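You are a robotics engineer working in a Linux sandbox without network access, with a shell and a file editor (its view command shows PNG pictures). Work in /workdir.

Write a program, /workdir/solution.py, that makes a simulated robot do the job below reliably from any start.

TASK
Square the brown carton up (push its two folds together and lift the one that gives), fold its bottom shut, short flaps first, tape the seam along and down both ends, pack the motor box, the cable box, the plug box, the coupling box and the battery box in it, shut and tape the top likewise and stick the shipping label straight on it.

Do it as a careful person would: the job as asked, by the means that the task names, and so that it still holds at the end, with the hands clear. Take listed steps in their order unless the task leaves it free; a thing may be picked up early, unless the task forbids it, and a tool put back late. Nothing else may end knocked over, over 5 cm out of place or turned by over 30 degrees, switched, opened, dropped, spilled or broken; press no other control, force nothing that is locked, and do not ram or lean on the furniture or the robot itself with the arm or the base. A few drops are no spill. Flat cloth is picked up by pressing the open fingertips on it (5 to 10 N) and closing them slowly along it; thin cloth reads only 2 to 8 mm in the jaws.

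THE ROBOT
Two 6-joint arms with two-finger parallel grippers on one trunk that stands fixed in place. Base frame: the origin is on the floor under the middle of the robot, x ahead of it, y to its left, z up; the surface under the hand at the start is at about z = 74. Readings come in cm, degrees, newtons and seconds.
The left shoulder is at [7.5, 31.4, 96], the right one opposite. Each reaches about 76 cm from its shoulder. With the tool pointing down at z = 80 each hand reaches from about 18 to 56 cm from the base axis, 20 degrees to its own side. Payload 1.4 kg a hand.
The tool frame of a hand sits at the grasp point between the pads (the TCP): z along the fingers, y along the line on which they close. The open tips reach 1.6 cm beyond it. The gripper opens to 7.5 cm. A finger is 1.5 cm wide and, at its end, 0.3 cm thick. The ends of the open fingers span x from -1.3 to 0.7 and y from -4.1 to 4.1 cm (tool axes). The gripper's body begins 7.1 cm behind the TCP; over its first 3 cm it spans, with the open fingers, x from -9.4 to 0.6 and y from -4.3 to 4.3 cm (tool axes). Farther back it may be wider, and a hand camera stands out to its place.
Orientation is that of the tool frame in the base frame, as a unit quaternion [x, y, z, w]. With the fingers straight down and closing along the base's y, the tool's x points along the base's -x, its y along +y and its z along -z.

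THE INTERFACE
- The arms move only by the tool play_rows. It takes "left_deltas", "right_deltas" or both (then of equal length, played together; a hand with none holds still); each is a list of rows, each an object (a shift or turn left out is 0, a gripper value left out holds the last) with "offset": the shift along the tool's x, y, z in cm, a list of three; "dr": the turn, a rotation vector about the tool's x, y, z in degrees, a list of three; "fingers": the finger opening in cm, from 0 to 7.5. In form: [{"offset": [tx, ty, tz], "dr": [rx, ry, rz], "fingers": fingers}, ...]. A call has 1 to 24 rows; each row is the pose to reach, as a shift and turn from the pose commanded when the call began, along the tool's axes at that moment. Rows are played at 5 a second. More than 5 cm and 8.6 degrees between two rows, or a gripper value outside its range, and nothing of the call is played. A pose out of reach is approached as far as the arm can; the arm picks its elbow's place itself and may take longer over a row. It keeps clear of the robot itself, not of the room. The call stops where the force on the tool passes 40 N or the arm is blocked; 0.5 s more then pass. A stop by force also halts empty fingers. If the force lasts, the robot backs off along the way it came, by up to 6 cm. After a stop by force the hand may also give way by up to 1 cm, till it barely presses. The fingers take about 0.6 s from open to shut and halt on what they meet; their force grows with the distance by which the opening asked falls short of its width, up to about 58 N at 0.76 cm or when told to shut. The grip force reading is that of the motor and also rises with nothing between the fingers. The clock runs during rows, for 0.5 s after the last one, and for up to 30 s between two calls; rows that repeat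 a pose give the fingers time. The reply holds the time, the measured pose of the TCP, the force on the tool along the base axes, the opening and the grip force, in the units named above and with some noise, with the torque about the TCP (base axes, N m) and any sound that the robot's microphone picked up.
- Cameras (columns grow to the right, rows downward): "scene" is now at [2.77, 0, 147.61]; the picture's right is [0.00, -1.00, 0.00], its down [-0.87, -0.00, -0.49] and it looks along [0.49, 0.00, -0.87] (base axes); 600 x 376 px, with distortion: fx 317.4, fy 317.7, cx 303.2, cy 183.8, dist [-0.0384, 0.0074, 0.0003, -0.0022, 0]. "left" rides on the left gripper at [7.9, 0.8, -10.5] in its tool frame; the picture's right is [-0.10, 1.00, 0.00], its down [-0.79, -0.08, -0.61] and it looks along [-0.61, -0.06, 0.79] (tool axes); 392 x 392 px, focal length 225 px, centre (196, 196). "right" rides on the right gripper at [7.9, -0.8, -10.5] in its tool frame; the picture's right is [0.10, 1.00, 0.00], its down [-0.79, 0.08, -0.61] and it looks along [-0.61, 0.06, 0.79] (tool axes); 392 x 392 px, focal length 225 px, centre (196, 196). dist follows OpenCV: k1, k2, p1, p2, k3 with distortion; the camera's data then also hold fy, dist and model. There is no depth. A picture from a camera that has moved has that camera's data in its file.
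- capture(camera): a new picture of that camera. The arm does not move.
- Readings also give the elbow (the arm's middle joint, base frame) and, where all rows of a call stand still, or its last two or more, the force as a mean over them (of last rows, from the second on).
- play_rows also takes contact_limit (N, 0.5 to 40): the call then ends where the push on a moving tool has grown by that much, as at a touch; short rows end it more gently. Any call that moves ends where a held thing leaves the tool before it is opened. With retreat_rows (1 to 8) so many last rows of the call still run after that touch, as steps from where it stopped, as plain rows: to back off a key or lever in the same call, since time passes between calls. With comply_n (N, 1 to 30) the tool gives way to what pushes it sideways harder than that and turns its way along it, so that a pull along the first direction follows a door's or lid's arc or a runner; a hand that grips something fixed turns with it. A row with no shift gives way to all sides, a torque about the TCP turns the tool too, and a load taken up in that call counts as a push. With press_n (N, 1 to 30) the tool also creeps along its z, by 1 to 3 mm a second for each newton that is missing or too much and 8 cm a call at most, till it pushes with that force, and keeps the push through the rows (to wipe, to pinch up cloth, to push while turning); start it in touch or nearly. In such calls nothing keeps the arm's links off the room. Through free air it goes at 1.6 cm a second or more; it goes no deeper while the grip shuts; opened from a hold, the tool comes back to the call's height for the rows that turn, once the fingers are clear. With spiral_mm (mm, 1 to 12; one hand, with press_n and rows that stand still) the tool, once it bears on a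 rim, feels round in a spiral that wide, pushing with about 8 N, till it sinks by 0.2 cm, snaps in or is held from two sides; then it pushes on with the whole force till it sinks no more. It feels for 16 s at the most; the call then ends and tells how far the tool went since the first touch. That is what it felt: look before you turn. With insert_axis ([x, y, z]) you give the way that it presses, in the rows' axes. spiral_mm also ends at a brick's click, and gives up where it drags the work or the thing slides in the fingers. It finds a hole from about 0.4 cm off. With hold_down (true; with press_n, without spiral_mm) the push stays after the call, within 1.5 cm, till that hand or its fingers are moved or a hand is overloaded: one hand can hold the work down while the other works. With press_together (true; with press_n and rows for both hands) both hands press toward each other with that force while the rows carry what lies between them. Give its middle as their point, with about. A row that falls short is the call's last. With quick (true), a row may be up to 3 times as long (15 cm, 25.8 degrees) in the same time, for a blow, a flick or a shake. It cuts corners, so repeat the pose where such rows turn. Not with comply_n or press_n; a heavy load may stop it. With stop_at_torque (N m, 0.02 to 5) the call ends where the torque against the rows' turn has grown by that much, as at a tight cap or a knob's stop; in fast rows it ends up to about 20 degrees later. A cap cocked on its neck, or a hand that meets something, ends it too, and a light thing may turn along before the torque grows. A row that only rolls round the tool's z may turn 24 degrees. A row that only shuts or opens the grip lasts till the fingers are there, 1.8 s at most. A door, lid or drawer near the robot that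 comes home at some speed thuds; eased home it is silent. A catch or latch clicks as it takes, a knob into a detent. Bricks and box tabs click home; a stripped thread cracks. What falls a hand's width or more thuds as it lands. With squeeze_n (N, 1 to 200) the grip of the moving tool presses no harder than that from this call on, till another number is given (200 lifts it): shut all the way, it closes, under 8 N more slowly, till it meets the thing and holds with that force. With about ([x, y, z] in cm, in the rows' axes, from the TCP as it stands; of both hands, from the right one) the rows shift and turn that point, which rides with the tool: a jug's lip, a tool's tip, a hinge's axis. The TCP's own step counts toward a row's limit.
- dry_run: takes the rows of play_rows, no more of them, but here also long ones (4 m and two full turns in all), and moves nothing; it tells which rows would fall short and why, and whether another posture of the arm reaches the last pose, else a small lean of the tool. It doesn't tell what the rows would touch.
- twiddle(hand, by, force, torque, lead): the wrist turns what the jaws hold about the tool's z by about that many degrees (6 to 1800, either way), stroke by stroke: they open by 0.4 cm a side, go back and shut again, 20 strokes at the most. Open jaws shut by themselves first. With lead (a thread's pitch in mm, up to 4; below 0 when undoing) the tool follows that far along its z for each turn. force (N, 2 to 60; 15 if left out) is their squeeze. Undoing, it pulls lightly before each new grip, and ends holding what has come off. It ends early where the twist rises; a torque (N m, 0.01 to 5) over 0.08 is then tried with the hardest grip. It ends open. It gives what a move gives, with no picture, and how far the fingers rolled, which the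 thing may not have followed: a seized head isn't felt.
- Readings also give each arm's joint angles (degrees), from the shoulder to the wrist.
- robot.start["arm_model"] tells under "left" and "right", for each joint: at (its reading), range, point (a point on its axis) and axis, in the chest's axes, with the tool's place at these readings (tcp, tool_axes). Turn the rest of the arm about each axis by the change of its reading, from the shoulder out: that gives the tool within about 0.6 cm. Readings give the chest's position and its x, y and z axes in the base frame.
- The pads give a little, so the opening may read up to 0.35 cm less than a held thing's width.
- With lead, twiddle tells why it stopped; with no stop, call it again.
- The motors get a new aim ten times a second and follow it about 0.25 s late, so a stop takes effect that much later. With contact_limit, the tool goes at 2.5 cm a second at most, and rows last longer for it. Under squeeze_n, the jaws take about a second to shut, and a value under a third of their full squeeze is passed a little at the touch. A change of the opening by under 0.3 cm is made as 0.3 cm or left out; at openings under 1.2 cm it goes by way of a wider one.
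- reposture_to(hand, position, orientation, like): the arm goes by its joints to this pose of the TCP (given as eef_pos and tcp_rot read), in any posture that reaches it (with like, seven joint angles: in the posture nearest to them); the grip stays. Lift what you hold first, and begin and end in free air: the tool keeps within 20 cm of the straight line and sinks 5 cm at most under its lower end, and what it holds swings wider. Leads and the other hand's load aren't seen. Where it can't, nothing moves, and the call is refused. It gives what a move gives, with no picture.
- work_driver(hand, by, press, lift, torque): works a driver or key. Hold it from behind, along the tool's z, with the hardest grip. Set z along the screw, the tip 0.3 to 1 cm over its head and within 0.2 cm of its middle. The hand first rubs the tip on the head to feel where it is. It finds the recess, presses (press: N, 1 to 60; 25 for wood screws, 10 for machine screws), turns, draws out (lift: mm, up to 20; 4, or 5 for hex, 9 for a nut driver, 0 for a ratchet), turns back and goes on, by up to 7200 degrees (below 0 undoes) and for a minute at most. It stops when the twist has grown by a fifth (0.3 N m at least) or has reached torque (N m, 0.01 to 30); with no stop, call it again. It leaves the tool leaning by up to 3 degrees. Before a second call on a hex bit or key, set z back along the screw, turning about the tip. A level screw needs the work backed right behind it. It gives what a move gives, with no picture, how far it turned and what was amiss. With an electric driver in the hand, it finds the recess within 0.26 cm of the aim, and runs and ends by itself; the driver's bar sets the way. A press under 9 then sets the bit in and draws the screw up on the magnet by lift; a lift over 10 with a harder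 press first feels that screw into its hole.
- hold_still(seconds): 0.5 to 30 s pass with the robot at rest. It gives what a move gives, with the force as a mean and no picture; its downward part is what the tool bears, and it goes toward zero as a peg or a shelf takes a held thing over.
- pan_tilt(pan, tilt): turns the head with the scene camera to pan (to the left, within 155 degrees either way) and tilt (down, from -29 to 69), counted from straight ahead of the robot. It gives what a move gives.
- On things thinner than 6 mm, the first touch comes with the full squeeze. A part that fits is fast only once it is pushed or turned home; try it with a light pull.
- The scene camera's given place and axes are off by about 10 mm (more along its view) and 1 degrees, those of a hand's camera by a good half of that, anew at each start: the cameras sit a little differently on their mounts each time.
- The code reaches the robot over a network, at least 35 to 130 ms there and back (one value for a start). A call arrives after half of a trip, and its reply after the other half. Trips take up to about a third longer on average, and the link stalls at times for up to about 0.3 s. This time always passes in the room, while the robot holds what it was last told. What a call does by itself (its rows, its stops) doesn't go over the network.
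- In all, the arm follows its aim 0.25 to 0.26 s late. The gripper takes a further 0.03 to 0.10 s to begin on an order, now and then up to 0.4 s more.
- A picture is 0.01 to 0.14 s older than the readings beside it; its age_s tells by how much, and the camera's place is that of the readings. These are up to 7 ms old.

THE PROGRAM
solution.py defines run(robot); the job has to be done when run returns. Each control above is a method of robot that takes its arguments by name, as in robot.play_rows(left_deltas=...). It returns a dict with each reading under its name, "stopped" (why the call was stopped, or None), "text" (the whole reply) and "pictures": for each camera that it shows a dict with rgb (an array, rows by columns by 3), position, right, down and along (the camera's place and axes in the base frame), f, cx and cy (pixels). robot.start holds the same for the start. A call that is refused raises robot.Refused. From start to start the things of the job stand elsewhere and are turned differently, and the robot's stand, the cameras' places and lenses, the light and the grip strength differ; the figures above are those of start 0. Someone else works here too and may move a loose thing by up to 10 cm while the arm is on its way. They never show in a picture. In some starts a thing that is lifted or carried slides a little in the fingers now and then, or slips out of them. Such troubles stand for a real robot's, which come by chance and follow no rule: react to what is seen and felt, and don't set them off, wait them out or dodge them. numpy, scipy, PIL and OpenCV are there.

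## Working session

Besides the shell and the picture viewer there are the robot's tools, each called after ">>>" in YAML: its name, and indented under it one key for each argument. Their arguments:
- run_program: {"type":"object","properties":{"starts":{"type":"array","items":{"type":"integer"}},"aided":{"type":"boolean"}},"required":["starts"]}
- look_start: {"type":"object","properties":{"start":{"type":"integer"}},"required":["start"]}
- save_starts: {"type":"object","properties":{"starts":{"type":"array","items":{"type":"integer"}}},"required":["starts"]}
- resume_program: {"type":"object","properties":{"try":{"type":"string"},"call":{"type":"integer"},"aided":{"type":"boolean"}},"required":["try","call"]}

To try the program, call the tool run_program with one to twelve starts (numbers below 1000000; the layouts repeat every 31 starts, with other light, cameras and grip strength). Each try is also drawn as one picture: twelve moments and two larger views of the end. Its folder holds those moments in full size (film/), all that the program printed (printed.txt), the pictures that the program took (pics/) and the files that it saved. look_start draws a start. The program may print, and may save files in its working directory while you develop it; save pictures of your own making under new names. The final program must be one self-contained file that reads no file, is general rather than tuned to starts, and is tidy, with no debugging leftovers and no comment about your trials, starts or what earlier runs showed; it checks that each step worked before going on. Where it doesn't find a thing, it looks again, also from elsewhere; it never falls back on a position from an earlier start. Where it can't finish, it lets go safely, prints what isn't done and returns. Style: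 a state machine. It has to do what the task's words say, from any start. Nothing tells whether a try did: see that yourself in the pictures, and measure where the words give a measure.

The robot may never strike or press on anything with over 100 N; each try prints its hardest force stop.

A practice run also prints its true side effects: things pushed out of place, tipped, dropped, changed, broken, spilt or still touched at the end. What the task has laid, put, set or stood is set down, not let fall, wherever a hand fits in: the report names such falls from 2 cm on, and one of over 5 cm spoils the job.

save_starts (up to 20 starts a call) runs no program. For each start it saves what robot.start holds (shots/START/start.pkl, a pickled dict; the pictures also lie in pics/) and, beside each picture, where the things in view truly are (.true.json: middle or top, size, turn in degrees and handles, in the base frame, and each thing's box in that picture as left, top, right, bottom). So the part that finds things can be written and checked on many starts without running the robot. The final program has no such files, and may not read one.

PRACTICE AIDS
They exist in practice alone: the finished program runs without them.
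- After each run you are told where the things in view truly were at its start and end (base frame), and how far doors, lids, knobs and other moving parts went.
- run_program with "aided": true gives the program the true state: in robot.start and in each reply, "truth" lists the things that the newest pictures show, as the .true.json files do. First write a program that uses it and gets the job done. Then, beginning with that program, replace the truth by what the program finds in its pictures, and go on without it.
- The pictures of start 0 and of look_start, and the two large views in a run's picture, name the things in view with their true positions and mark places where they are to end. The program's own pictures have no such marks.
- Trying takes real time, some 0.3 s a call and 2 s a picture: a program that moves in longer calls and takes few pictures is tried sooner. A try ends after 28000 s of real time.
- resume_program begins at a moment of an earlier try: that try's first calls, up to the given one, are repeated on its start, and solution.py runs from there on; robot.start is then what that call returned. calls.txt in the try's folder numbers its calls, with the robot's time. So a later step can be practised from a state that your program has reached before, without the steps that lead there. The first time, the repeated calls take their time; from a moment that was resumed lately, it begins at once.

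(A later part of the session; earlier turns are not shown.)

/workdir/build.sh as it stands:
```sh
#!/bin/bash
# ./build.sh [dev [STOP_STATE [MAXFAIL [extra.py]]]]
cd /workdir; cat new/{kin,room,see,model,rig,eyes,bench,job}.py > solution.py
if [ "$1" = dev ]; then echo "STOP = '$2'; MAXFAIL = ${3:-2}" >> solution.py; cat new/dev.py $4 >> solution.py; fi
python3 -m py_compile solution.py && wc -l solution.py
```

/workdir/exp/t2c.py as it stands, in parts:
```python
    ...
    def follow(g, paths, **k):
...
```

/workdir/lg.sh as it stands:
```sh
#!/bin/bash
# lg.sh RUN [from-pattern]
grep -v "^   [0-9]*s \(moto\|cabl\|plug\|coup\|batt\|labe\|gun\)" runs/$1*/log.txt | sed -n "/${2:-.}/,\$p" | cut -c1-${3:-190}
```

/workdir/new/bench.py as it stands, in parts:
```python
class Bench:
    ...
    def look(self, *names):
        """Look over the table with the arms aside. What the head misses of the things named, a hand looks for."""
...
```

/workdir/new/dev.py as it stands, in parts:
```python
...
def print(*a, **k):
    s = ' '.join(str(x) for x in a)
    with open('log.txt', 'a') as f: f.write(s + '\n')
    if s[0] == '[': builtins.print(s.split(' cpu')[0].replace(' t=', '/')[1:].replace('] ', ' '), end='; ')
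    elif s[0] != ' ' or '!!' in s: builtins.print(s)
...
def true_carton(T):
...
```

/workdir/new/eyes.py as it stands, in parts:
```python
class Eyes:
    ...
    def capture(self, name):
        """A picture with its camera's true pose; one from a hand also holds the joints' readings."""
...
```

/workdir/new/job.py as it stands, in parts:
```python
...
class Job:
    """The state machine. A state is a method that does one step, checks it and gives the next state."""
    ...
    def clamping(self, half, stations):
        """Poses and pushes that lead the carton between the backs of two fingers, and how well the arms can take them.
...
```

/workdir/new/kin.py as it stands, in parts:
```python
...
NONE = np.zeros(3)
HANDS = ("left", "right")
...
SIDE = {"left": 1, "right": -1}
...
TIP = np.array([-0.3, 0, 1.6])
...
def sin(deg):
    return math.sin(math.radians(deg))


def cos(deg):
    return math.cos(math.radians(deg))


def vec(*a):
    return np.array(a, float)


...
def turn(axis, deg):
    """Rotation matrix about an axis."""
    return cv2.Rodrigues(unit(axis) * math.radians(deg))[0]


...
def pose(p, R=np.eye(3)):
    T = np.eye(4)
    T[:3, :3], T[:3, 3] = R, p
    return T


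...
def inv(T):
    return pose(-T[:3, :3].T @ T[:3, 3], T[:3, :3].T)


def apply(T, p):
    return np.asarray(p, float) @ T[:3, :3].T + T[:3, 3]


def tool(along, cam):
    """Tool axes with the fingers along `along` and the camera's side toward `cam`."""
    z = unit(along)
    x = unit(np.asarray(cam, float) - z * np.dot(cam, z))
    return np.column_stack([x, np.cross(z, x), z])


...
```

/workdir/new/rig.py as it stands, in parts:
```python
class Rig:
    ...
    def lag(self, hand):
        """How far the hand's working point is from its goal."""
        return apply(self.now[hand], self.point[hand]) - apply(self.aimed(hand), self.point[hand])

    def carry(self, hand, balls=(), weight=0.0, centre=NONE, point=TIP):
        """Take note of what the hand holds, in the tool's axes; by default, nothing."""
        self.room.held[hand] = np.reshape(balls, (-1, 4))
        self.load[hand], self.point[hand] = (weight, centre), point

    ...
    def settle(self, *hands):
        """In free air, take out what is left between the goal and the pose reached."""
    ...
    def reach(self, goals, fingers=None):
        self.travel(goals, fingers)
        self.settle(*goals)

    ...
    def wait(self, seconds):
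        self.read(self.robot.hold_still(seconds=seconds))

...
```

>>> resume_program:
  try: "107_start31"
  call: 253
  aided: true

```text
start 31: the program ran to its end; ended at 402 s after 40 calls; force stops 0; side effects: none; picture: runs/110_start31/film.png
truly, at the start (base frame, cm): brown carton middle [35.4, 5.1, 74.2], turned -76.0 degrees; motor box middle [27.3, 29.6, 76.1], turned 139.0 degrees; brown carton inside top [31.1, 4.0, 82.8], turned -76.0 degrees; cable box middle [40.1, 25.1, 75.8], turned -92.0 degrees; plug box middle [61.6, 6.8, 75.6], turned 144.0 degrees; coupling box middle [52.8, 30.6, 76.0], turned -119.0 degrees; battery box middle [55.6, 18.6, 75.3], turned 78.0 degrees; brown carton back bottom flap middle [30.5, -13.7, 75.2], turned to 0.0 degrees (shut 90.0, open 0.0); brown carton back wall middle [39.6, -11.4, 75.2], turned to 178.0 degrees (shut 90.0, open 0.0); brown carton left wall middle [34.5, 8.5, 74.9], turned to 2.0 degrees (shut 90.0, open 0.0); brown carton left top flap middle [43.3, 10.7, 74.9], turned to 0.0 degrees (shut 90.0, open 0.0); brown carton front bottom flap middle [26.3, 2.8, 74.2], turned to 0.0 degrees (shut 90.0, open 0.0); brown carton left bottom flap middle [25.8, 6.3, 74.9], turned to 0.0 degrees (shut 90.0, open 0.0); brown carton front top flap middle [44.5, 7.4, 74.2], turned to 0.0 degrees (shut 90.0, open 0.0); brown carton back top flap middle [48.7, -9.0, 75.2], turned to 0.0 degrees (shut 90.0, open 0.0); red tape gun middle [50.1, -42.4, 76.9], turned 32.0 degrees
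truly, at the end (base frame, cm): brown carton middle [35.0, 0.4, 87.6], turned -63.0 degrees; motor box middle [32.1, 37.6, 76.1], turned -163.0 degrees; brown carton inside top [42.7, 4.3, 92.1], turned -63.0 degrees; cable box middle [48.9, 42.5, 75.8], turned 166.0 degrees; plug box middle [33.3, 48.9, 75.6], turned -177.0 degrees; coupling box middle [52.8, 30.6, 76.0], turned -119.0 degrees; battery box middle [41.3, 28.8, 75.3], turned 89.0 degrees; shipping label middle [74.9, -43.0, 81.5], turned -65.0 degrees; brown carton left bottom flap middle [38.3, 10.5, 96.6], turned to 0.0 degrees (shut 90.0, open 0.0); brown carton left wall middle [38.3, 10.5, 87.6], turned to 57.3 degrees (shut 90.0, open 0.0); brown carton right wall middle [49.0, -11.4, 87.6], turned to 57.3 degrees (shut 90.0, open 0.0); brown carton right bottom flap middle [48.9, -11.4, 96.6], turned to -0.0 degrees (shut 90.0, open 0.0); brown carton right top flap middle [48.9, -11.4, 78.7], turned to -0.0 degrees (shut 90.0, open 0.0); brown carton left top flap middle [38.3, 10.5, 78.7], turned to 0.0 degrees (shut 90.0, open 0.0); brown carton front bottom flap middle [35.0, 0.4, 97.0], turned to 0.2 degrees (shut 90.0, open 0.0); brown carton back wall middle [52.2, -1.2, 87.6], turned to 122.7 degrees (shut 90.0, open 0.0)
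truly, parts that move: brown carton back bottom flap turns from 90 (shut) to 0 (open) degrees: 0 at the start, 0 to 0.1 on the way, 0.1 at the end; brown carton back wall turns from 90 (shut) to 0 (open) degrees: 178 at the start, 94 to 178 on the way, 122.7 at the end; brown carton left wall turns from 90 (shut) to 0 (open) degrees: 2 at the start, 2 to 86 on the way, 57.3 at the end; brown carton left top flap turns from 90 (shut) to 0 (open) degrees: 0 at the start, 0 to 0 on the way, 0 at the end; brown carton front bottom flap turns from 90 (shut) to 0 (open) degrees: 0 at the start, 0 to 0.2 on the way, 0.2 at the end; brown carton left bottom flap turns from 90 (shut) to 0 (open) degrees: 0 at the start, 0 to 0 on the way, 0 at the end; brown carton front top flap turns from 90 (shut) to 0 (open) degrees: 0 at the start, 0 to 0 on the way, 0 at the end; brown carton back top flap turns from 90 (shut) to 0 (open) degrees: 0 at the start, 0 to 0.1 on the way, 0.1 at the end
254/356 bottom_short; 293/402 bottom_long;
```

```bash
cd /workdir; ./lg.sh 110_start31 "" 200
```

```text
[254 t=356] bottom_short cpu1
   255s carton [ 41   0 -89  98   0   0   3   2] e[-0.4  0.1 -0. ] 0 tilt0 th81  q0.69
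   lean 38 0.15  f2 -0.02 -0.02 f4 -0.26 -0.25 f6 -0.62 -1.22 f8 -1.13 -2.00
   lean 30 0.15  f2 0.00 0.02 f4 -0.12 -0.15 f6 -0.41 -0.59 f8 -0.82 -1.06
   lean 45 0.15  f2 -0.08 -0.02 f4 -0.22 -0.59 f6 -0.58 -1.35 f8 -1.79 -1.95
   lean 38 0  f2 0.07 -0.25 f4 -0.36 -0.64 f6 -0.69 -0.95 f8 -1.24 -1.71
[293 t=402] bottom_long cpu3
```

```bash
cd /workdir; cat > exp/t10.py <<'E'

def bottom_short(job):
    b, g = job.bench, job.rig
    def show(tag):
        job.eyes.capture('scene')
        F, th = true_carton(g.robot.truth)
        s = 'th%.0f ' % th
        if F is not None:
            s += ' '.join('%s' % apply(inv(F), apply(g.now[h], TIP + 0.55 * X)) for h in HANDS) + ' C%s z%s' % (F[:3, 3], (F[:3, 2] * 57.3).round())
        print('  ', g.robot.n, tag, s, *[g.lag(h) for h in HANDS], *[vec(*g.robot.last[h + '_force']).round() for h in HANDS])
    C = b.look('carton')
    p = apply(C, (0, 0, 3))
    line = -C[:3, 0]
    rate, ways = job.clamping(12.4, [(p, line, 0), (p + 3 * Z, line, 0), (p + 3 * Z - 8 * X, line, 0), (p + 3 * Z + 2 * X, line, 0), (p, line, 0)])
    P = {h: ways[h][1] for h in HANDS}; Fo = {h: ways[h][2] for h in HANDS}
    g.reach({h: P[h][0] for h in HANDS}, dict.fromkeys(HANDS, 0))
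    def go(i, step): g.follow({h: P[h][i:i + 1] for h in HANDS}, step=step, deg=4, push={h: Fo[h][i:i + 1] for h in HANDS})
    go(1, 1); g.settle(*HANDS); go(2, 0.5); go(3, 0.5); show('clamp')
    go(4, 0.9); show('up')
    print('   ', {h: g.goal[h].round() for h in HANDS})
    for k in range(4):
        go(5, 0.9); show('near'); go(6, 0.9); show('far')
    return 'bottom_long'
Job.bottom_short = bottom_short
E
./build.sh dev bottom_long 1 "exp/t10.py"
```

```text
2015 solution.py
```

>>> resume_program:
  try: "107_start31"
  call: 253
  aided: true

```text
start 31: the program ran to its end; ended at 400 s after 32 calls; force stops 0; side effects: none; picture: runs/111_start31/film.png
truly, at the start (base frame, cm): brown carton middle [35.4, 5.1, 74.2], turned -76.0 degrees; motor box middle [27.3, 29.6, 76.1], turned 139.0 degrees; brown carton inside top [31.1, 4.0, 82.8], turned -76.0 degrees; cable box middle [40.1, 25.1, 75.8], turned -92.0 degrees; plug box middle [61.6, 6.8, 75.6], turned 144.0 degrees; coupling box middle [52.8, 30.6, 76.0], turned -119.0 degrees; battery box middle [55.6, 18.6, 75.3], turned 78.0 degrees; brown carton back bottom flap middle [30.5, -13.7, 75.2], turned to 0.0 degrees (shut 90.0, open 0.0); brown carton back wall middle [39.6, -11.4, 75.2], turned to 178.0 degrees (shut 90.0, open 0.0); brown carton left wall middle [34.5, 8.5, 74.9], turned to 2.0 degrees (shut 90.0, open 0.0); brown carton left top flap middle [43.3, 10.7, 74.9], turned to 0.0 degrees (shut 90.0, open 0.0); brown carton front bottom flap middle [26.3, 2.8, 74.2], turned to 0.0 degrees (shut 90.0, open 0.0); brown carton left bottom flap middle [25.8, 6.3, 74.9], turned to 0.0 degrees (shut 90.0, open 0.0); brown carton front top flap middle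 [44.5, 7.4, 74.2], turned to 0.0 degrees (shut 90.0, open 0.0); brown carton back top flap middle [48.7, -9.0, 75.2], turned to 0.0 degrees (shut 90.0, open 0.0); red tape gun middle [50.1, -42.4, 76.9], turned 32.0 degrees
truly, at the end (base frame, cm): brown carton middle [44.6, 1.2, 91.2], turned -42.0 degrees; motor box middle [32.1, 37.6, 76.1], turned -163.0 degrees; brown carton inside top [47.5, 4.6, 82.5], turned -42.0 degrees; cable box middle [48.9, 42.5, 75.8], turned 166.0 degrees; plug box middle [33.3, 48.9, 75.6], turned -177.0 degrees; coupling box middle [52.8, 30.6, 76.0], turned -119.0 degrees; battery box middle [41.3, 28.8, 75.3], turned 89.0 degrees; shipping label middle [74.9, -43.0, 81.5], turned -65.0 degrees; brown carton front top flap middle [38.3, -5.8, 91.2], turned to 0.1 degrees (shut 90.0, open 0.0); brown carton front bottom flap middle [50.8, 8.3, 91.2], turned to 0.4 degrees (shut 90.0, open 0.0); brown carton left bottom flap middle [42.7, 14.9, 82.6], turned to 0.0 degrees (shut 90.0, open 0.0); brown carton left wall middle [36.8, 8.2, 82.6], turned to 78.3 degrees (shut 90.0, open 0.0); brown carton right top flap middle [49.0, -14.7, 82.7], turned to -0.0 degrees (shut 90.0, open 0.0); brown carton right wall middle [54.9, -8.0, 82.7], turned to 78.3 degrees (shut 90.0, open 0.0); brown carton left top flap middle [30.8, 1.5, 82.6], turned to 0.0 degrees (shut 90.0, open 0.0); brown carton back top flap middle [40.9, -8.0, 74.3], turned to 1.0 degrees (shut 90.0, open 0.0)
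truly, parts that move: brown carton back bottom flap turns from 90 (shut) to 0 (open) degrees: 0 at the start, 0 to 0.1 on the way, 0.1 at the end; brown carton back wall turns from 90 (shut) to 0 (open) degrees: 178 at the start, 97.9 to 178 on the way, 101.7 at the end; brown carton left wall turns from 90 (shut) to 0 (open) degrees: 2 at the start, 2 to 82.1 on the way, 78.3 at the end; brown carton left top flap turns from 90 (shut) to 0 (open) degrees: 0 at the start, 0 to 0 on the way, 0 at the end; brown carton front bottom flap turns from 90 (shut) to 0 (open) degrees: 0 at the start, 0 to 0.4 on the way, 0.4 at the end; brown carton left bottom flap turns from 90 (shut) to 0 (open) degrees: 0 at the start, 0 to 0 on the way, 0 at the end; brown carton front top flap turns from 90 (shut) to 0 (open) degrees: 0 at the start, 0 to 0.1 on the way, 0.1 at the end; brown carton back top flap turns from 90 (shut) to 0 (open) degrees: 0 at the start, 0 to 1 on the way, 1 at the end
254/356 bottom_short; 285/400 bottom_long;
```

```bash
cd /workdir; ./lg.sh 111_start31 "" 200
```

```text
[254 t=356] bottom_short cpu1
   255s carton [ 41   0 -89  99   0   1   2   2] e[-0.4  0.1 -0. ] 0 tilt0 th81  q0.71
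   266 clamp th82 [12.5 -0.7 -2.7] [-12.3  -0.5  -2.8] C[42.1  0.1 87.7] z[  0.   0. -57.] [ 0.1  0.  -0.1] [-0.   0.  -0.1] [-6.  9. -2.] [-0. -9.  1.]
   268 up th82 [12.5 -0.6 -2.8] [-12.3  -0.5  -2.9] C[41.1  0.1 90.3] z[-12.  -0. -56.] [-0.1  0.  -0.5] [-0.4  0.1 -0.4] [ 0.  8. -6.] [ 0. -8. -5.]
    {'left': array([ 13.,  -6., 141., -16.,  64.,  16.]), 'right': array([ 12.,  -1., 136., -14.,  60.,  13.])}
   270 near th82 [12.5 -0.6 -2.8] [-12.3  -0.6  -3.1] C[33.1  0.1 90.1] z[-12.   0. -56.] [-0.4  0.  -0.5] [-0.3  0.1 -0.4] [4. 6. 0.] [ 5. -8. -1.]
   272 far th65 [12.8 -0.2 -3.2] [-6.1 -7.9  0.3] C[45.2 -1.4 90.6] z[-42. -12. -38.] [-0.6 -1.7  1.1] [-0.9  2.4  1.9] [-7.  1. -1.] [-6.  0.  1.]
   274 near th78 [ 16.9 -12.4   1.2] [  2.9 -12.1  16.6] C[45.8  0.1 82.7] z[-38. -43.  -0.] [-0.7 -2.1  1.5] [-1.2  1.9  1.2] [ 5. -1.  2.] [ 5. -1.  1.]
   276 far th78 [  9.4 -12.4  -5.2] [ -4.  -11.9   9.6] C[45.8  0.1 82.7] z[-38. -43.  -0.] [-0.9 -2.4  1.6] [-1.3  2.5  1. ] [-6. -0. -1.] [-7.  1. -0.]
   278 near th78 [ 17.  -12.3   1.3] [  3.1 -12.   16.5] C[45.8  0.1 82.7] z[-38. -43.  -0.] [-0.8 -2.1  1.4] [-1.3  2.1  1.1] [4. 1. 1.] [ 5. -1.  1.]
   280 far th78 [  9.4 -12.3  -5.2] [ -3.9 -12.    9.7] C[45.8  0.1 82.7] z[-38. -43.  -0.] [-0.9 -2.3  1.4] [-1.5  2.5  1.1] [-5. -0. -0.] [-5. -0. -0.]
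   282 near th78 [ 17.1 -12.3   1.3] [  2.8 -12.2  16.5] C[45.8  0.1 82.7] z[-38. -43.  -0.] [-0.9 -2.   1.4] [-1.   1.9  1.3] [5. 0. 1.] [ 5.  0. -0.]
   284 far th78 [  9.5 -12.1  -5.2] [ -4.  -12.    9.8] C[45.8  0.1 82.7] z[-38. -43.  -0.] [-1.  -2.3  1.3] [-1.5  2.4  1.1] [-7.  0.  0.] [-6.  1. -1.]
[285 t=400] bottom_long cpu4
```

```bash
cd /workdir; cat > exp/t10.py <<'E'

def bottom_short(job):
    b, g = job.bench, job.rig
    def show(tag):
        job.eyes.capture('scene')
        F, th = true_carton(g.robot.truth)
        s = 'th%.0f ' % th
        if F is not None:
            s += ' '.join('%s' % apply(inv(F), apply(g.now[h], TIP + 0.55 * X)) for h in HANDS) + ' z%s' % ((F[:3, 2] * 57.3).round())
        print('  ', g.robot.n, tag, s, *[g.lag(h) for h in HANDS], *[vec(*g.robot.last[h + '_force']).round() for h in HANDS], 'dq', *[g.sent[h] - g.motors[h] for h in HANDS])
        return th
    C = b.look('carton')
    p = apply(C, (0, 0, 3))
    line = -C[:3, 0]
    rate, ways = job.clamping(12.4, [(p, line, 0)] + [(p + 3 * Z + x * X, line, 0) for x in (0, -8, -6, -4, -2, 0, 2)] + [(p, line, 0)])
    P = {h: ways[h][1] for h in HANDS}; Fo = {h: ways[h][2] for h in HANDS}
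    g.reach({h: P[h][0] for h in HANDS}, dict.fromkeys(HANDS, 0))
    def go(i, step): g.follow({h: P[h][i:i + 1] for h in HANDS}, step=step, deg=4, push={h: Fo[h][i:i + 1] for h in HANDS})
    go(1, 1); g.settle(*HANDS); go(2, 0.5); go(3, 0.5); show('clamp')
    go(4, 0.9); show('up')
    g.wait(15); show('wait')
    go(5, 0.9); show('near')
    for i in range(6, 11):
        go(i, 0.9)
        if show('x') < 72: return 'bottom_long'
    for step in (0.5, 0.7, 0.9):
        go(5, step); show('near'); go(10, step)
        if show('far') < 72: return 'bottom_long'
    return 'bottom_long'
Job.bottom_short = bottom_short
E
./build.sh dev bottom_long 1 "exp/t10.py"
```

```text
2021 solution.py
```

>>> resume_program:
  try: "107_start31"
  call: 253
  aided: true

```text
start 31: the program ran to its end; ended at 422 s after 40 calls; force stops 0; side effects: none; picture: runs/112_start31/film.png
truly, at the start (base frame, cm): brown carton middle [35.4, 5.1, 74.2], turned -76.0 degrees; motor box middle [27.3, 29.6, 76.1], turned 139.0 degrees; brown carton inside top [31.1, 4.0, 82.8], turned -76.0 degrees; cable box middle [40.1, 25.1, 75.8], turned -92.0 degrees; plug box middle [61.6, 6.8, 75.6], turned 144.0 degrees; coupling box middle [52.8, 30.6, 76.0], turned -119.0 degrees; battery box middle [55.6, 18.6, 75.3], turned 78.0 degrees; brown carton back bottom flap middle [30.5, -13.7, 75.2], turned to 0.0 degrees (shut 90.0, open 0.0); brown carton back wall middle [39.6, -11.4, 75.2], turned to 178.0 degrees (shut 90.0, open 0.0); brown carton left wall middle [34.5, 8.5, 74.9], turned to 2.0 degrees (shut 90.0, open 0.0); brown carton left top flap middle [43.3, 10.7, 74.9], turned to 0.0 degrees (shut 90.0, open 0.0); brown carton front bottom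 flap middle [26.3, 2.8, 74.2], turned to 0.0 degrees (shut 90.0, open 0.0); brown carton left bottom flap middle [25.8, 6.3, 74.9], turned to 0.0 degrees (shut 90.0, open 0.0); brown carton front top flap middle [44.5, 7.4, 74.2], turned to 0.0 degrees (shut 90.0, open 0.0); brown carton back top flap middle [48.7, -9.0, 75.2], turned to 0.0 degrees (shut 90.0, open 0.0); red tape gun middle [50.1, -42.4, 76.9], turned 32.0 degrees
truly, at the end (base frame, cm): brown carton middle [42.8, 4.5, 90.9], turned -38.0 degrees; motor box middle [32.1, 37.6, 76.1], turned -163.0 degrees; brown carton inside top [45.6, 8.1, 82.2], turned -38.0 degrees; cable box middle [48.9, 42.5, 75.8], turned 166.0 degrees; plug box middle [33.3, 48.9, 75.6], turned -177.0 degrees; coupling box middle [52.8, 30.6, 76.0], turned -119.0 degrees; battery box middle [41.3, 28.8, 75.3], turned 89.0 degrees; shipping label middle [74.9, -43.0, 81.5], turned -65.0 degrees; brown carton front bottom flap middle [48.6, 12.0, 90.8], turned to 0.7 degrees (shut 90.0, open 0.0); brown carton front top flap middle [37.1, -2.9, 90.9], turned to 0.6 degrees (shut 90.0, open 0.0); brown carton right top flap middle [48.9, -11.4, 82.6], turned to 0.0 degrees (shut 90.0, open 0.0); brown carton left bottom flap middle [40.5, 17.7, 82.5], turned to -0.1 degrees (shut 90.0, open 0.0); brown carton left wall middle [35.0, 10.5, 82.5], turned to 74.1 degrees (shut 90.0, open 0.0); brown carton right wall middle [54.3, -4.3, 82.6], turned to 74.1 degrees (shut 90.0, open 0.0); brown carton left top flap middle [29.5, 3.4, 82.5], turned to -0.0 degrees (shut 90.0, open 0.0); brown carton back top flap middle [40.8, -5.7, 74.2], turned to 0.4 degrees (shut 90.0, open 0.0)
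truly, parts that move: brown carton back bottom flap turns from 90 (shut) to 0 (open) degrees: 0 at the start, 0 to 0.3 on the way, 0.3 at the end; brown carton back wall turns from 90 (shut) to 0 (open) degrees: 178 at the start, 98.6 to 178 on the way, 105.9 at the end; brown carton left wall turns from 90 (shut) to 0 (open) degrees: 2 at the start, 2 to 81.4 on the way, 74.1 at the end; brown carton left top flap turns from 90 (shut) to 0 (open) degrees: 0 at the start, 0 to 0 on the way, -0 at the end; brown carton front bottom flap turns from 90 (shut) to 0 (open) degrees: 0 at the start, 0 to 0.7 on the way, 0.7 at the end; brown carton left bottom flap turns from 90 (shut) to 0 (open) degrees: 0 at the start, -0.1 to 0 on the way, -0.1 at the end; brown carton front top flap turns from 90 (shut) to 0 (open) degrees: 0 at the start, 0 to 0.6 on the way, 0.6 at the end; brown carton back top flap turns from 90 (shut) to 0 (open) degrees: 0 at the start, 0 to 0.4 on the way, 0.4 at the end
254/356 bottom_short; 293/422 bottom_long;
```

```bash
cd /workdir; ./lg.sh 112_start31 "" 220
```

```text
[254 t=356] bottom_short cpu1
   255s carton [ 41   0 -89  99   0   1   2   2] e[-0.4  0.1 -0. ] 0 tilt0 th81  q0.71
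   264 clamp th81 [12.5 -0.6 -2.8] [-12.3  -0.5  -2.8] z[ -0.   0. -57.] [-0.  -0.  -0.1] [ 0.   0.  -0.2] [-4.  9.  1.] [-4. -9.  0.] dq [ 2.2  0.7 -1.8 -2.8 -4.1  2. ] [ 2.4  0.7 -0.9 -1.9 -4.1  2. ]
   266 up th81 [12.5 -0.5 -2.8] [-12.2  -0.6  -2.9] z[-16.  -0. -55.] [-0.2 -0.1 -0.3] [-0.2  0.  -0.3] [ 0.  7. -4.] [-0. -6. -4.] dq [ 2.1 -1.1 -2.  -0.1 -4.1  2. ] [ 2.3 -1.  -1.6 -0.4 -4.2  2. ]
   268 wait th81 [12.5 -0.5 -2.7] [-12.2  -0.6  -2.8] z[-16.  -0. -55.] [-0.2  0.  -0.4] [-0.3  0.1 -0.3] [ 1.  7. -4.] [-0. -7. -5.] dq [ 2.  -0.9 -1.7 -1.2 -4.6  2. ] [ 2.1 -0.9 -1.3 -1.2 -4.3  2. ]
   270 near th74 [ 14.5 -12.3   1.5] [  1.4 -12.1  17.9] z[-35. -45.  -0.] [-0.9 -1.9  1.3] [-1.1  1.9  1.1] [5. 0. 0.] [ 5. -1.  0.] dq [ 0.9 -0.5  0.8  1.5  1.4  1. ] [ 0.5 -0.5  1.   1.   0.7  1. ]
   272 x th74 [ 12.9 -12.3   0.4] [ -0.  -12.3  16.5] z[-35. -45.  -0.] [-0.9 -1.9  1.3] [-1.1  2.2  1.3] [-4. -0. -2.] [-5.  1. -0.] dq [-0.2  0.5 -1.5 -1.4 -0.7 -0.9] [-1.   0.7 -1.1 -1.6 -1.7 -1. ]
   274 x th74 [ 11.3 -12.4  -0.6] [ -1.8 -12.3  15.3] z[-35. -45.  -0.] [-1.  -2.1  1.4] [-1.   2.1  1.3] [-6. -0. -0.] [-6.  1. -1.] dq [-0.4  0.9 -1.7 -0.9 -0.9 -1.2] [-0.6  0.8 -1.2 -1.3 -1.5 -0.8]
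   276 x th74 [  9.5 -12.7  -1.9] [ -3.  -12.3  14.1] z[-35. -45.  -0.] [-0.8 -2.2  1.7] [-1.3  2.3  1.3] [-6. -0. -1.] [-6.  0. -0.] dq [-0.4  1.  -1.2 -1.  -1.  -0.7] [-0.8  1.1 -1.7 -0.9 -1.4 -0.9]
   278 x th74 [  8.1 -12.4  -3. ] [ -4.7 -12.   12.9] z[-35. -45.  -0.] [-1.  -2.2  1.4] [-1.3  2.2  1. ] [-5.  0. -0.] [-7.  1. -1.] dq [-0.4  1.  -1.6 -1.  -1.  -1. ] [-0.3  0.8 -1.6 -0.5 -1.  -0.7]
   280 x th74 [  6.2 -12.5  -4.1] [ -6.  -12.1  11.7] z[-35. -45.  -0.] [-0.9 -2.4  1.5] [-1.5  2.4  1. ] [-6. -0. -1.] [-7.  1. -1.] dq [-0.5  0.8 -1.3 -0.5 -1.1 -0.7] [-0.6  1.2 -1.7  1.5 -1.2 -1.1]
   282 near th74 [ 14.3 -12.4   1.6] [  1.5 -12.   17.9] z[-35. -45.  -0.] [-0.8 -2.   1.5] [-1.2  2.   1. ] [6. 0. 0.] [ 6. -1. -0.] dq [ 0.4 -0.6  1.3  1.1  0.8  0.9] [ 0.5 -0.7  0.7  1.5  1.   0.9]
   284 far th74 [  6.3 -12.3  -4.1] [ -6.  -12.   11.7] z[-35. -45.  -0.] [-1.  -2.3  1.3] [-1.5  2.4  1. ] [-6. -0. -0.] [-6.  1. -2.] dq [-0.2  0.6 -1.5 -0.3 -0.5 -0.8] [-0.5  1.1 -1.5  1.2 -1.  -0.8]
   286 near th74 [ 14.3 -12.2   1.5] [  1.4 -12.1  18. ] z[-35. -45.  -0.] [-0.8 -2.   1.3] [-1.1  1.9  1.1] [4. 0. 0.] [ 5. -0.  0.] dq [ 0.6 -1.   1.1  1.5  1.   0.9] [ 0.6 -0.4  0.9  1.   0.9  1. ]
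   288 far th74 [  6.3 -12.4  -4.1] [ -6.  -11.9  11.8] z[-35. -45.  -0.] [-0.9 -2.4  1.4] [-1.5  2.4  0.9] [-6. -1. -1.] [-6.  2. -1.] dq [-0.4  0.8 -1.4 -0.5 -1.  -0.7] [-0.5  1.1 -2.   1.8 -1.  -1. ]
   290 near th74 [ 14.3 -12.3   1.7] [  1.3 -12.2  18. ] z[-35. -45.  -0.] [-0.8 -2.1  1.3] [-1.1  1.8  1.1] [ 5. -0.  1.] [ 4. -0.  1.] dq [ 0.4 -0.8  0.9  1.9  1.   1. ] [ 1.  -0.5  1.   0.9  1.4  1.2]
   292 far th74 [  6.4 -12.4  -4.1] [ -6.1 -12.   11.7] z[-35. -45.  -0.] [-1.1 -2.3  1.4] [-1.4  2.4  1. ] [-7.  1.  0.] [-5.  0. -0.] dq [-0.3  0.9 -1.4 -0.9 -0.7 -0.9] [-0.5  1.  -1.5  1.4 -1.1 -0.9]
[293 t=422] bottom_long cpu5
```

```bash
cd /workdir; for r in 102 103; do grep "^\[" runs/${r}_start38/log.txt; done; cat > exp/t10.py <<'E'

def bottom_short(job):
    b, g = job.bench, job.rig
    def show(tag):
        job.eyes.capture('scene')
        F, th = true_carton(g.robot.truth)
        s = 'th%.0f ' % th
        if F is not None:
            s += ' '.join('%s' % apply(inv(F), apply(g.now[h], TIP + 0.55 * X)) for h in HANDS) + ' z%s' % ((F[:3, 2] * 57.3).round())
        print('  ', g.robot.n, tag, s)
        return max(np.linalg.norm(g.lag(h)) for h in HANDS) > 1.8
    C = b.look('carton')
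    p = apply(C, (0, 0, 3))
    line = -C[:3, 0]
    rate, ways = job.clamping(12.4, [(p, line, 0)] + [(p + 3 * Z + x * X, line, 0) for x in (0, -8, 2)] + [(p, line, 0)])
    P = {h: ways[h][1] for h in HANDS}; Fo = {h: ways[h][2] for h in HANDS}
    g.reach({h: P[h][0] for h in HANDS}, dict.fromkeys(HANDS, 0))
    def go(i, step): g.follow({h: P[h][i:i + 1] for h in HANDS}, step=step, deg=4, push={h: Fo[h][i:i + 1] for h in HANDS})
    go(1, 1); g.settle(*HANDS); go(2, 0.5); go(3, 0.5); show('clamp')
    go(4, 0.9); show('up')
    for step in STEPS:
        go(5, step); go(6, step)
        if show('far %s' % step): return 'bottom_long'
    return 'bottom_long'
Job.bottom_short = bottom_short
STEPS = (0.9,) * 6
E
./build.sh dev bottom_long 1 "exp/t10.py"
```

```text
[135 t=216] square cpu1
[135 t=216] square cpu1
[160 t=258] turn_over cpu3
[175 t=287] bottom_short cpu5
2017 solution.py
```

>>> resume_program:
  try: "103_start38"
  call: 175
  aided: true

```text
start 38: the program ran to its end; ended at 312 s after 16 calls; force stops 0; side effects: none; picture: runs/113_start38/film.png
truly, at the start (base frame, cm): brown carton middle [49.9, 11.3, 74.2], turned -105.0 degrees; motor box middle [30.9, 48.3, 76.1], turned 88.0 degrees; brown carton inside top [45.6, 12.5, 82.8], turned -105.0 degrees; cable box middle [42.6, 48.2, 75.8], turned -124.0 degrees; plug box middle [70.8, 36.2, 75.6], turned 92.0 degrees; coupling box middle [72.4, 18.5, 76.0], turned 102.0 degrees; battery box middle [64.1, 27.1, 75.3], turned 130.0 degrees; shipping label middle [71.2, -26.2, 81.5], turned -102.0 degrees; brown carton back bottom flap middle [36.5, -2.7, 75.2], turned to 0.0 degrees (shut 90.0, open 0.0); brown carton back wall middle [45.6, -5.1, 75.2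], turned to 178.0 degrees (shut 90.0, open 0.0); brown carton front bottom flap middle [40.8, 13.7, 74.2], turned to 0.0 degrees (shut 90.0, open 0.0); brown carton left bottom flap middle [42.1, 17.0, 74.9], turned to 0.0 degrees (shut 90.0, open 0.0); brown carton back top flap middle [54.6, -7.5, 75.2], turned to 0.0 degrees (shut 90.0, open 0.0); brown carton left wall middle [50.8, 14.7, 74.9], turned to 2.0 degrees (shut 90.0, open 0.0); brown carton front top flap middle [59.0, 9.0, 74.2], turned to 0.0 degrees (shut 90.0, open 0.0); brown carton left top flap middle [59.5, 12.5, 74.9], turned to 0.0 degrees (shut 90.0, open 0.0)
truly, at the end (base frame, cm): brown carton middle [45.0, 7.9, 90.5], turned -33.0 degrees; motor box middle [30.9, 48.3, 76.1], turned 88.0 degrees; brown carton inside top [47.4, 11.6, 81.8], turned -33.0 degrees; cable box middle [42.6, 48.2, 75.8], turned -124.0 degrees; plug box middle [58.2, 35.3, 75.6], turned 92.0 degrees; coupling box middle [33.7, 63.8, 76.0], turned 142.0 degrees; battery box middle [56.9, 50.0, 75.3], turned 113.0 degrees; shipping label middle [71.2, -26.2, 81.5], turned -102.0 degrees; brown carton front bottom flap middle [50.1, 15.8, 90.4], turned to 1.3 degrees (shut 90.0, open 0.0); brown carton front top flap middle [39.8, 0.1, 90.5], turned to 0.3 degrees (shut 90.0, open 0.0); brown carton left wall middle [37.2, 13.0, 82.3], turned to 69.9 degrees (shut 90.0, open 0.0); brown carton left bottom flap middle [42.2, 20.5, 82.3], turned to -0.1 degrees (shut 90.0, open 0.0); brown carton right top flap middle [52.6, -7.9, 82.4], turned to 0.0 degrees (shut 90.0, open 0.0); brown carton left top flap middle [32.3, 5.5, 82.3], turned to -0.0 degrees (shut 90.0, open 0.0); brown carton back top flap middle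 [44.7, -3.1, 74.2], turned to 0.9 degrees (shut 90.0, open 0.0); brown carton right wall middle [57.6, -0.4, 82.4], turned to 69.9 degrees (shut 90.0, open 0.0)
truly, parts that move: brown carton back bottom flap turns from 90 (shut) to 0 (open) degrees: 0 at the start, 0 to 1.1 on the way, 1.1 at the end; brown carton back wall turns from 90 (shut) to 0 (open) degrees: 178 at the start, 45 to 178 on the way, 110.1 at the end; brown carton front bottom flap turns from 90 (shut) to 0 (open) degrees: 0 at the start, 0 to 2.5 on the way, 1.3 at the end; brown carton left bottom flap turns from 90 (shut) to 0 (open) degrees: 0 at the start, -0.1 to 0 on the way, -0.1 at the end; brown carton back top flap turns from 90 (shut) to 0 (open) degrees: 0 at the start, 0 to 3.7 on the way, 0.9 at the end; brown carton left wall turns from 90 (shut) to 0 (open) degrees: 2 at the start, 2 to 135 on the way, 69.9 at the end; brown carton front top flap turns from 90 (shut) to 0 (open) degrees: 0 at the start, 0 to 0.3 on the way, 0.3 at the end; brown carton left top flap turns from 90 (shut) to 0 (open) degrees: 0 at the start, 0 to 0 on the way, -0 at the end
176/288 bottom_short; 191/312 bottom_long;
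```

```bash
cd /workdir; ./lg.sh 113_start38 "" 220
```

```text
[176 t=288] bottom_short cpu1
   177s carton [ 42   0 -89  96   2   0   5   3] e[-0.3  0.  -0.1] -0 tilt0 th83  q0.79
   182 clamp th83 [12.2 -0.4 -2.9] [-12.3  -0.4  -2.9] z[  0.  -0. -57.]
   184 up th83 [12.2 -0.3 -2.9] [-12.3  -0.3  -2.9] z[ -1.   0. -57.]
   187 far 0.9 th83 [12.1 -0.4 -2.9] [-12.1  -0.8  -3.4] z[ -7.   2. -57.]
   190 far 0.9 th70 [  6.3 -12.6  -0.7] [ -4.8 -12.2  16.2] z[-31. -48.  -0.]
[191 t=312] bottom_long cpu2
```

```bash
cd /workdir; sed -n 1,75p new/room.py; grep -n "def tip\|def tool\|def aim\|^TIP" -A4 new/kin.py
```

```text
def block(T, size):
    """A box in space, as the pose of its middle and half its size."""
    return T, np.asarray(size, float) / 2


def distances(points, blocks):
    """The distance from each point to each block, below 0 inside."""
    T = np.array([T for T, _ in blocks])
    axes, middles = T[:, :3, :3].transpose(2, 1, 0), np.einsum("bi,bij->jb", T[:, :3, 3], T[:, :3, :3])
    p = np.reshape(points, (-1, 3))
    x, y, z = (np.abs(p @ axes[i] - middles[i]) - np.array([half[i] for _, half in blocks]) for i in range(3))
    outside = np.sqrt(np.maximum(x, 0) ** 2 + np.maximum(y, 0) ** 2 + np.maximum(z, 0) ** 2)
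    return (outside + np.minimum(np.maximum(np.maximum(x, y), z), 0)).reshape(*np.shape(points)[:-1], -1)


def leeway(balls, blocks):
    """The least gap between balls (x, y, z, radius) and blocks."""
    return (distances(balls[:, :3], blocks) - balls[:, 3:]).min()


def placed(T, balls, swell=0.0):
    return np.column_stack([apply(T, balls[:, :3]), balls[:, 3] + swell])


def hand_balls(opening):
    """Balls (x, y, z, radius; tool axes) that cover the fingers, the gripper's body and the camera."""
    w = opening / 2
    fingers = [(-0.3, w + 0.1, 1.1, 0.55), (-0.6, w + 0.3, -0.2, 0.9), (-1.5, w + 0.4, -2.2, 1.4), (-3.0, w + 0.2, -4.9, 2.2),
               (-1.7, 2.0, -9.1, 2.7), (-7.1, 2.0, -9.1, 2.7)]
    return np.array([(x, s * y, z, r) for x, y, z, r in fingers for s in (1, -1)]
                    + [(-4.4, 0, -12.5, 3.3), (-4.4, 0, -16.6, 3.8), (3.2, 0, -12.3, 1.8), (8.1, 0, -11.2, 2.7)])


class Room:
    """What the arms must keep clear of, as blocks, and ways around it."""
    LINKS = [(0, 0.45, 4.5), (0, 0.7, 4.5), (0, 0.95, 5.5), (1, 0.2, 6.0), (1, 0.45, 5.0), (1, 0.7, 4.5), (1, 1.0, 4.5), (2, 0.5, 3.5),
             (3, 0.5, 3.3), (3, 1.0, 3.7)]
    WEIGHT = vec(1, 1, 0.8, 0.45, 0.4, 0.25)
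    MARGIN = 4.0

    def __init__(self, arms):
        self.arm = arms
        self.things = {"table": [block(pose((60, 0, TABLE - 10)), (200, 240, 20))],
                       "trunk": [block(pose((4, 0, 82)), (26, 86, 14)), block(pose((-5, 0, 120)), (10, 10, 70))]}
        self.held = {h: np.zeros((0, 4)) for h in HANDS}
        self.random = np.random.default_rng(0)

    def balls(self, hand, Q, opening):
        points, tcp, R = self.arm[hand].frames(np.atleast_2d(Q))
        own = np.vstack([hand_balls(opening), self.held[hand]])
        links = np.stack([points[:, i] * (1 - t) + points[:, i + 1] * t for i, t, _ in self.LINKS], 1)
        return (np.concatenate([tcp[:, None] + np.einsum("nij,sj->nsi", R, own[:, :3]), links], 1),
                np.concatenate([own[:, 3], [r for _, _, r in self.LINKS]]))

    def blocks(self, skip=()):
        return [b for name, parts in self.things.items() if name not in skip for b in parts]

    def gauge(self, hand, opening, other=None, skip=()):
        """A function that gives, for many sets of angles, the gap from each ball to each thing and to the arm's own upper part.

        other holds the balls of the other arm."""
        blocks, links = self.blocks(skip), len(self.LINKS)

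        def gaps(Q):
            centres, radii = self.balls(hand, Q, opening)
            upper = np.concatenate([centres[:, -links:2 - links], np.tile(self.arm[hand].base, (len(centres), 1, 1))], 1)
            own = np.linalg.norm(centres[:, :, None] - upper[:, None], axis=-1).min(-1, keepdims=True) - 7.5
            own[:, -links:] = 99
            d = np.concatenate([distances(centres, blocks), own], -1)
            if other is not None:
                apart = np.linalg.norm(centres[:, :, None] - other[0][:, None], axis=-1) - other[1]
                d = np.concatenate([d, apart.min(-1, keepdims=True)], -1)
            return d - radii[:, None]
20:TIP = np.array([-0.3, 0, 1.6])
21-
22-
23-class Trouble(Exception):
24-    """A step did not come out as it should."""
--
98:def tool(along, cam):
99-    """Tool axes with the fingers along `along` and the camera's side toward `cam`."""
100-    z = unit(along)
101-    x = unit(np.asarray(cam, float) - z * np.dot(cam, z))
102-    return np.column_stack([x, np.cross(z, x), z])
--
105:def aim(heading, lean, roll=0):
106-    """Tool axes with the fingers leaning from straight down toward a heading; unrolled, the camera trails."""
107-    return turn(Z, heading) @ tool(vec(sin(lean), 0, -cos(lean)), vec(-cos(lean), 0, -sin(lean))) @ turn(Z, roll)
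108-
109-
110:def tip(p, R):
111-    """The tool's pose with its fingertips at p."""
112-    return pose(np.asarray(p, float) - R @ TIP, R)
113-
114-
```

```bash
cd /workdir; cat > exp/t10.py <<'E'

def bottom_short(job):
    b, g = job.bench, job.rig
    def show(tag):
        job.eyes.capture('scene')
        F, th = true_carton(g.robot.truth)
        s = 'th%.0f ' % th
        if F is not None:
            s += ' '.join('%s' % apply(inv(F), apply(g.now[h], PT[h])) for h in HANDS) + ' z%s' % ((F[:3, 2] * 57.3).round())
        print('  ', g.robot.n, tag, s)
        return max(np.linalg.norm(g.lag(h)) for h in HANDS) > 1.8
    for lean, tilt, opening, squeeze, trips in CASES:
        C = b.look('carton')
        p = apply(C, (0, 0, 3))
        line = -C[:3, 0]
        Rs, PT = {}, {}
        for h in HANDS:
            out = SIDE[h] * line
            def R_(angle): return turn(line, angle) @ tool(np.cross(line, Z) * cos(lean) - out * sin(lean), -Z - tilt * out)
            s = -np.sign(R_(0)[:, 1] @ out)
            PT[h] = TIP + 0.55 * X * (tilt > 0) + s * Y * opening / 2
            def T_(R, d): return pose(p + d + out * 12.4 - R @ PT[h], R)
            a = max(range(0, 160, 5), key=lambda a: g.rate(h, [T_(R_(a), d) for d in (NONE, 3 * Z - 8 * X, 3 * Z + 2 * X)], opening, ['carton']))
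            Rs[h] = R_(a); print('   ', h, a, end='')
            g.carry(h, point=PT[h])
        def T(h, d, clear=0): return pose(p + d + SIDE[h] * line * (12.4 + clear) - Rs[h] @ PT[h], Rs[h])
        def go(d, step, f=squeeze, clear=0): g.follow({h: [T(h, d, clear)] for h in HANDS}, step=step, deg=4, push={h: [-SIDE[h] * line * f] for h in HANDS})
        g.reach({h: T(h, 3 * Z, 3) for h in HANDS}, dict.fromkeys(HANDS, opening))
        go(NONE, 1, 0, 1.5); g.settle(*HANDS); go(NONE, 0.5, 0); go(NONE, 0.5)
        go(3 * Z, 0.9); show('up %s' % ((lean, tilt, opening, squeeze),))
        for k in range(trips):
            go(3 * Z - 8 * X, 0.9); go(3 * Z + 2 * X, 0.9)
            if show('far'): return 'bottom_long'
        go(NONE, 0.9); go(NONE, 0.9, 0, 0.3); go(NONE, 1.5, 0, 4)
        for h in HANDS: g.carry(h)
    return 'bottom_long'
Job.bottom_short = bottom_short
CASES = [(20, 0.15, 7.5, 6.5, 5), (31, 0.15, 0, 6.5, 5), (38, 0, 0, 6.5, 5)]
E
./build.sh dev bottom_long 1 "exp/t10.py"
```

```text
2029 solution.py
```

>>> resume_program:
  try: "112_start31"
  call: 253
  aided: true

```text
start 31: the program ran to its end; ended at 515 s after 94 calls; force stops 0; side effects: none; picture: runs/114_start31/film.png
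truly, at the start (base frame, cm): brown carton middle [35.4, 5.1, 74.2], turned -76.0 degrees; motor box middle [27.3, 29.6, 76.1], turned 139.0 degrees; brown carton inside top [31.1, 4.0, 82.8], turned -76.0 degrees; cable box middle [40.1, 25.1, 75.8], turned -92.0 degrees; plug box middle [61.6, 6.8, 75.6], turned 144.0 degrees; coupling box middle [52.8, 30.6, 76.0], turned -119.0 degrees; battery box middle [55.6, 18.6, 75.3], turned 78.0 degrees; brown carton back bottom flap middle [30.5, -13.7, 75.2], turned to 0.0 degrees (shut 90.0, open 0.0); brown carton back wall middle [39.6, -11.4, 75.2], turned to 178.0 degrees (shut 90.0, open 0.0); brown carton left wall middle [34.5, 8.5, 74.9], turned to 2.0 degrees (shut 90.0, open 0.0); brown carton left top flap middle [43.3, 10.7, 74.9], turned to 0.0 degrees (shut 90.0, open 0.0); brown carton front bottom flap middle [26.3, 2.8, 74.2], turned to 0.0 degrees (shut 90.0, open 0.0); brown carton left bottom flap middle [25.8, 6.3, 74.9], turned to 0.0 degrees (shut 90.0, open 0.0); brown carton front top flap middle [44.5, 7.4, 74.2], turned to 0.0 degrees (shut 90.0, open 0.0); brown carton back top flap middle [48.7, -9.0, 75.2], turned to 0.0 degrees (shut 90.0, open 0.0); red tape gun middle [50.1, -42.4, 76.9], turned 32.0 degrees
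truly, at the end (base frame, cm): brown carton middle [32.4, -1.2, 87.6], turned -80.0 degrees; motor box middle [32.1, 37.6, 76.1], turned -163.0 degrees; brown carton inside top [41.0, 0.3, 92.1], turned -80.0 degrees; cable box middle [48.9, 42.5, 75.8], turned 166.0 degrees; plug box middle [33.3, 48.9, 75.6], turned -177.0 degrees; battery box middle [41.3, 28.8, 75.3], turned 89.0 degrees; shipping label middle [74.9, -43.0, 81.5], turned -65.0 degrees; brown carton right wall middle [43.2, -12.0, 87.6], turned to 87.7 degrees (shut 90.0, open 0.0); brown carton left wall middle [38.9, 12.0, 87.6], turned to 87.7 degrees (shut 90.0, open 0.0); brown carton left bottom flap middle [38.9, 11.9, 96.6], turned to 1.2 degrees (shut 90.0, open 0.0); brown carton right bottom flap middle [43.2, -12.0, 96.6], turned to -0.0 degrees (shut 90.0, open 0.0); brown carton right top flap middle [43.2, -12.0, 78.7], turned to -0.0 degrees (shut 90.0, open 0.0); brown carton left top flap middle [38.9, 12.0, 78.7], turned to 0.0 degrees (shut 90.0, open 0.0); brown carton front bottom flap middle [32.5, -1.2, 97.0], turned to 0.2 degrees (shut 90.0, open 0.0); brown carton back wall middle [49.6, 1.2, 87.6], turned to 92.3 degrees (shut 90.0, open 0.0); brown carton back bottom flap middle [49.6, 1.2, 97.0], turned to 0.1 degrees (shut 90.0, open 0.0)
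truly, parts that move: brown carton back bottom flap turns from 90 (shut) to 0 (open) degrees: 0 at the start, 0 to 0.1 on the way, 0.1 at the end; brown carton back wall turns from 90 (shut) to 0 (open) degrees: 178 at the start, 90 to 178 on the way, 92.3 at the end; brown carton left wall turns from 90 (shut) to 0 (open) degrees: 2 at the start, 2 to 90 on the way, 87.7 at the end; brown carton left top flap turns from 90 (shut) to 0 (open) degrees: 0 at the start, 0 to 0 on the way, 0 at the end; brown carton front bottom flap turns from 90 (shut) to 0 (open) degrees: 0 at the start, 0 to 0.2 on the way, 0.2 at the end; brown carton left bottom flap turns from 90 (shut) to 0 (open) degrees: 0 at the start, 0 to 1.7 on the way, 1.2 at the end; brown carton front top flap turns from 90 (shut) to 0 (open) degrees: 0 at the start, 0 to 0.4 on the way, 0.3 at the end; brown carton back top flap turns from 90 (shut) to 0 (open) degrees: 0 at the start, 0 to 0 on the way, 0 at the end
254/356 bottom_short; 347/515 bottom_long;
```

```bash
cd /workdir; ./lg.sh 114_start31 "" 220
```

```text
[254 t=356] bottom_short cpu1
   255s carton [ 41   0 -89  99   0   1   2   2] e[-0.4  0.1 -0. ] 0 tilt0 th81  q0.71
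    left 40
    right 35
   265 up (20, 0.15, 7.5, 6.5) th87 [12.5 -0.6 -2.7] [-12.4  -0.7  -2.8] z[ -1.   1. -57.]
   268 far th86 [12.4 -0.7 -2.6] [-12.3  -0.6  -2.8] z[ -2.   1. -57.]
   271 far th86 [12.5 -0.7 -2.6] [-12.3  -0.7  -2.8] z[ -3.   1. -57.]
   274 far th86 [12.4 -0.7 -2.6] [-12.3  -0.7  -2.8] z[ -4.   1. -57.]
   277 far th86 [12.4 -0.7 -2.6] [-12.3  -0.6  -2.8] z[ -5.   0. -57.]
   280 far th86 [12.5 -0.7 -2.6] [-12.3  -0.7  -2.8] z[ -6.   1. -57.]
   285s carton [ 41   0 -85  96   0   1   3   2] e[-0.4 -0.  -0.1] 0 tilt0 th84  q0.71
    left 40
    right 35
   296 up (31, 0.15, 0, 6.5) th84 [12.5 -0.5 -2.8] [-12.3  -0.5  -2.7] z[-12.  -2. -56.]
   299 far th84 [12.4 -0.6 -2.7] [-12.1  -0.6  -2.6] z[-13.  -0. -56.]
   302 far th84 [12.4 -0.6 -2.7] [-12.2  -0.6  -2.6] z[-14.  -1. -56.]
   305 far th84 [12.4 -0.6 -2.8] [-12.2  -0.6  -2.7] z[-14.   0. -56.]
   308 far th84 [12.4 -0.6 -2.7] [-12.1  -0.6  -2.6] z[-14.   0. -56.]
   311 far th84 [12.4 -0.6 -2.7] [-12.2  -0.6  -2.6] z[-14.  -2. -56.]
   316s carton [ 41   0 -81 101   0   1   3   2] e[-0.3  0.  -0. ] 0 tilt0 th79  q0.71
    left 45
    right 30
   328 up (38, 0, 0, 6.5) th87 [12.5 -0.4 -2.9] [-12.3  -0.1  -2.9] z[ -1.  -1. -57.]
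   331 far th88 [12.3 -0.5 -2.9] [-12.2  -0.2  -2.9] z[ -3.  -1. -57.]
   334 far th88 [12.3 -0.5 -2.9] [-12.2  -0.1  -2.9] z[ -6.  -0. -57.]
   337 far th89 [12.3 -0.5 -2.9] [-12.2  -0.1  -2.9] z[ -7.  -1. -57.]
   340 far th90 [12.3 -0.5 -2.9] [-12.2  -0.2  -2.9] z[ -6.  -1. -57.]
   343 far th90 [12.4 -0.5 -2.9] [-12.2  -0.1  -2.9] z[ -6.  -1. -57.]
[347 t=515] bottom_long cpu10
```

```bash
cd /workdir; sed -i 's/^CASES = .*/CASES = [(32, 0.15, 0, 6.5, 4), (32, 0.28, 0, 6.5, 4), (35, 0.15, 0, 6.5, 4), (35, 0.28, 0, 6.5, 4)]/' exp/t10.py; ./build.sh dev bottom_long 1 "exp/t10.py"
```

```text
2029 solution.py
```

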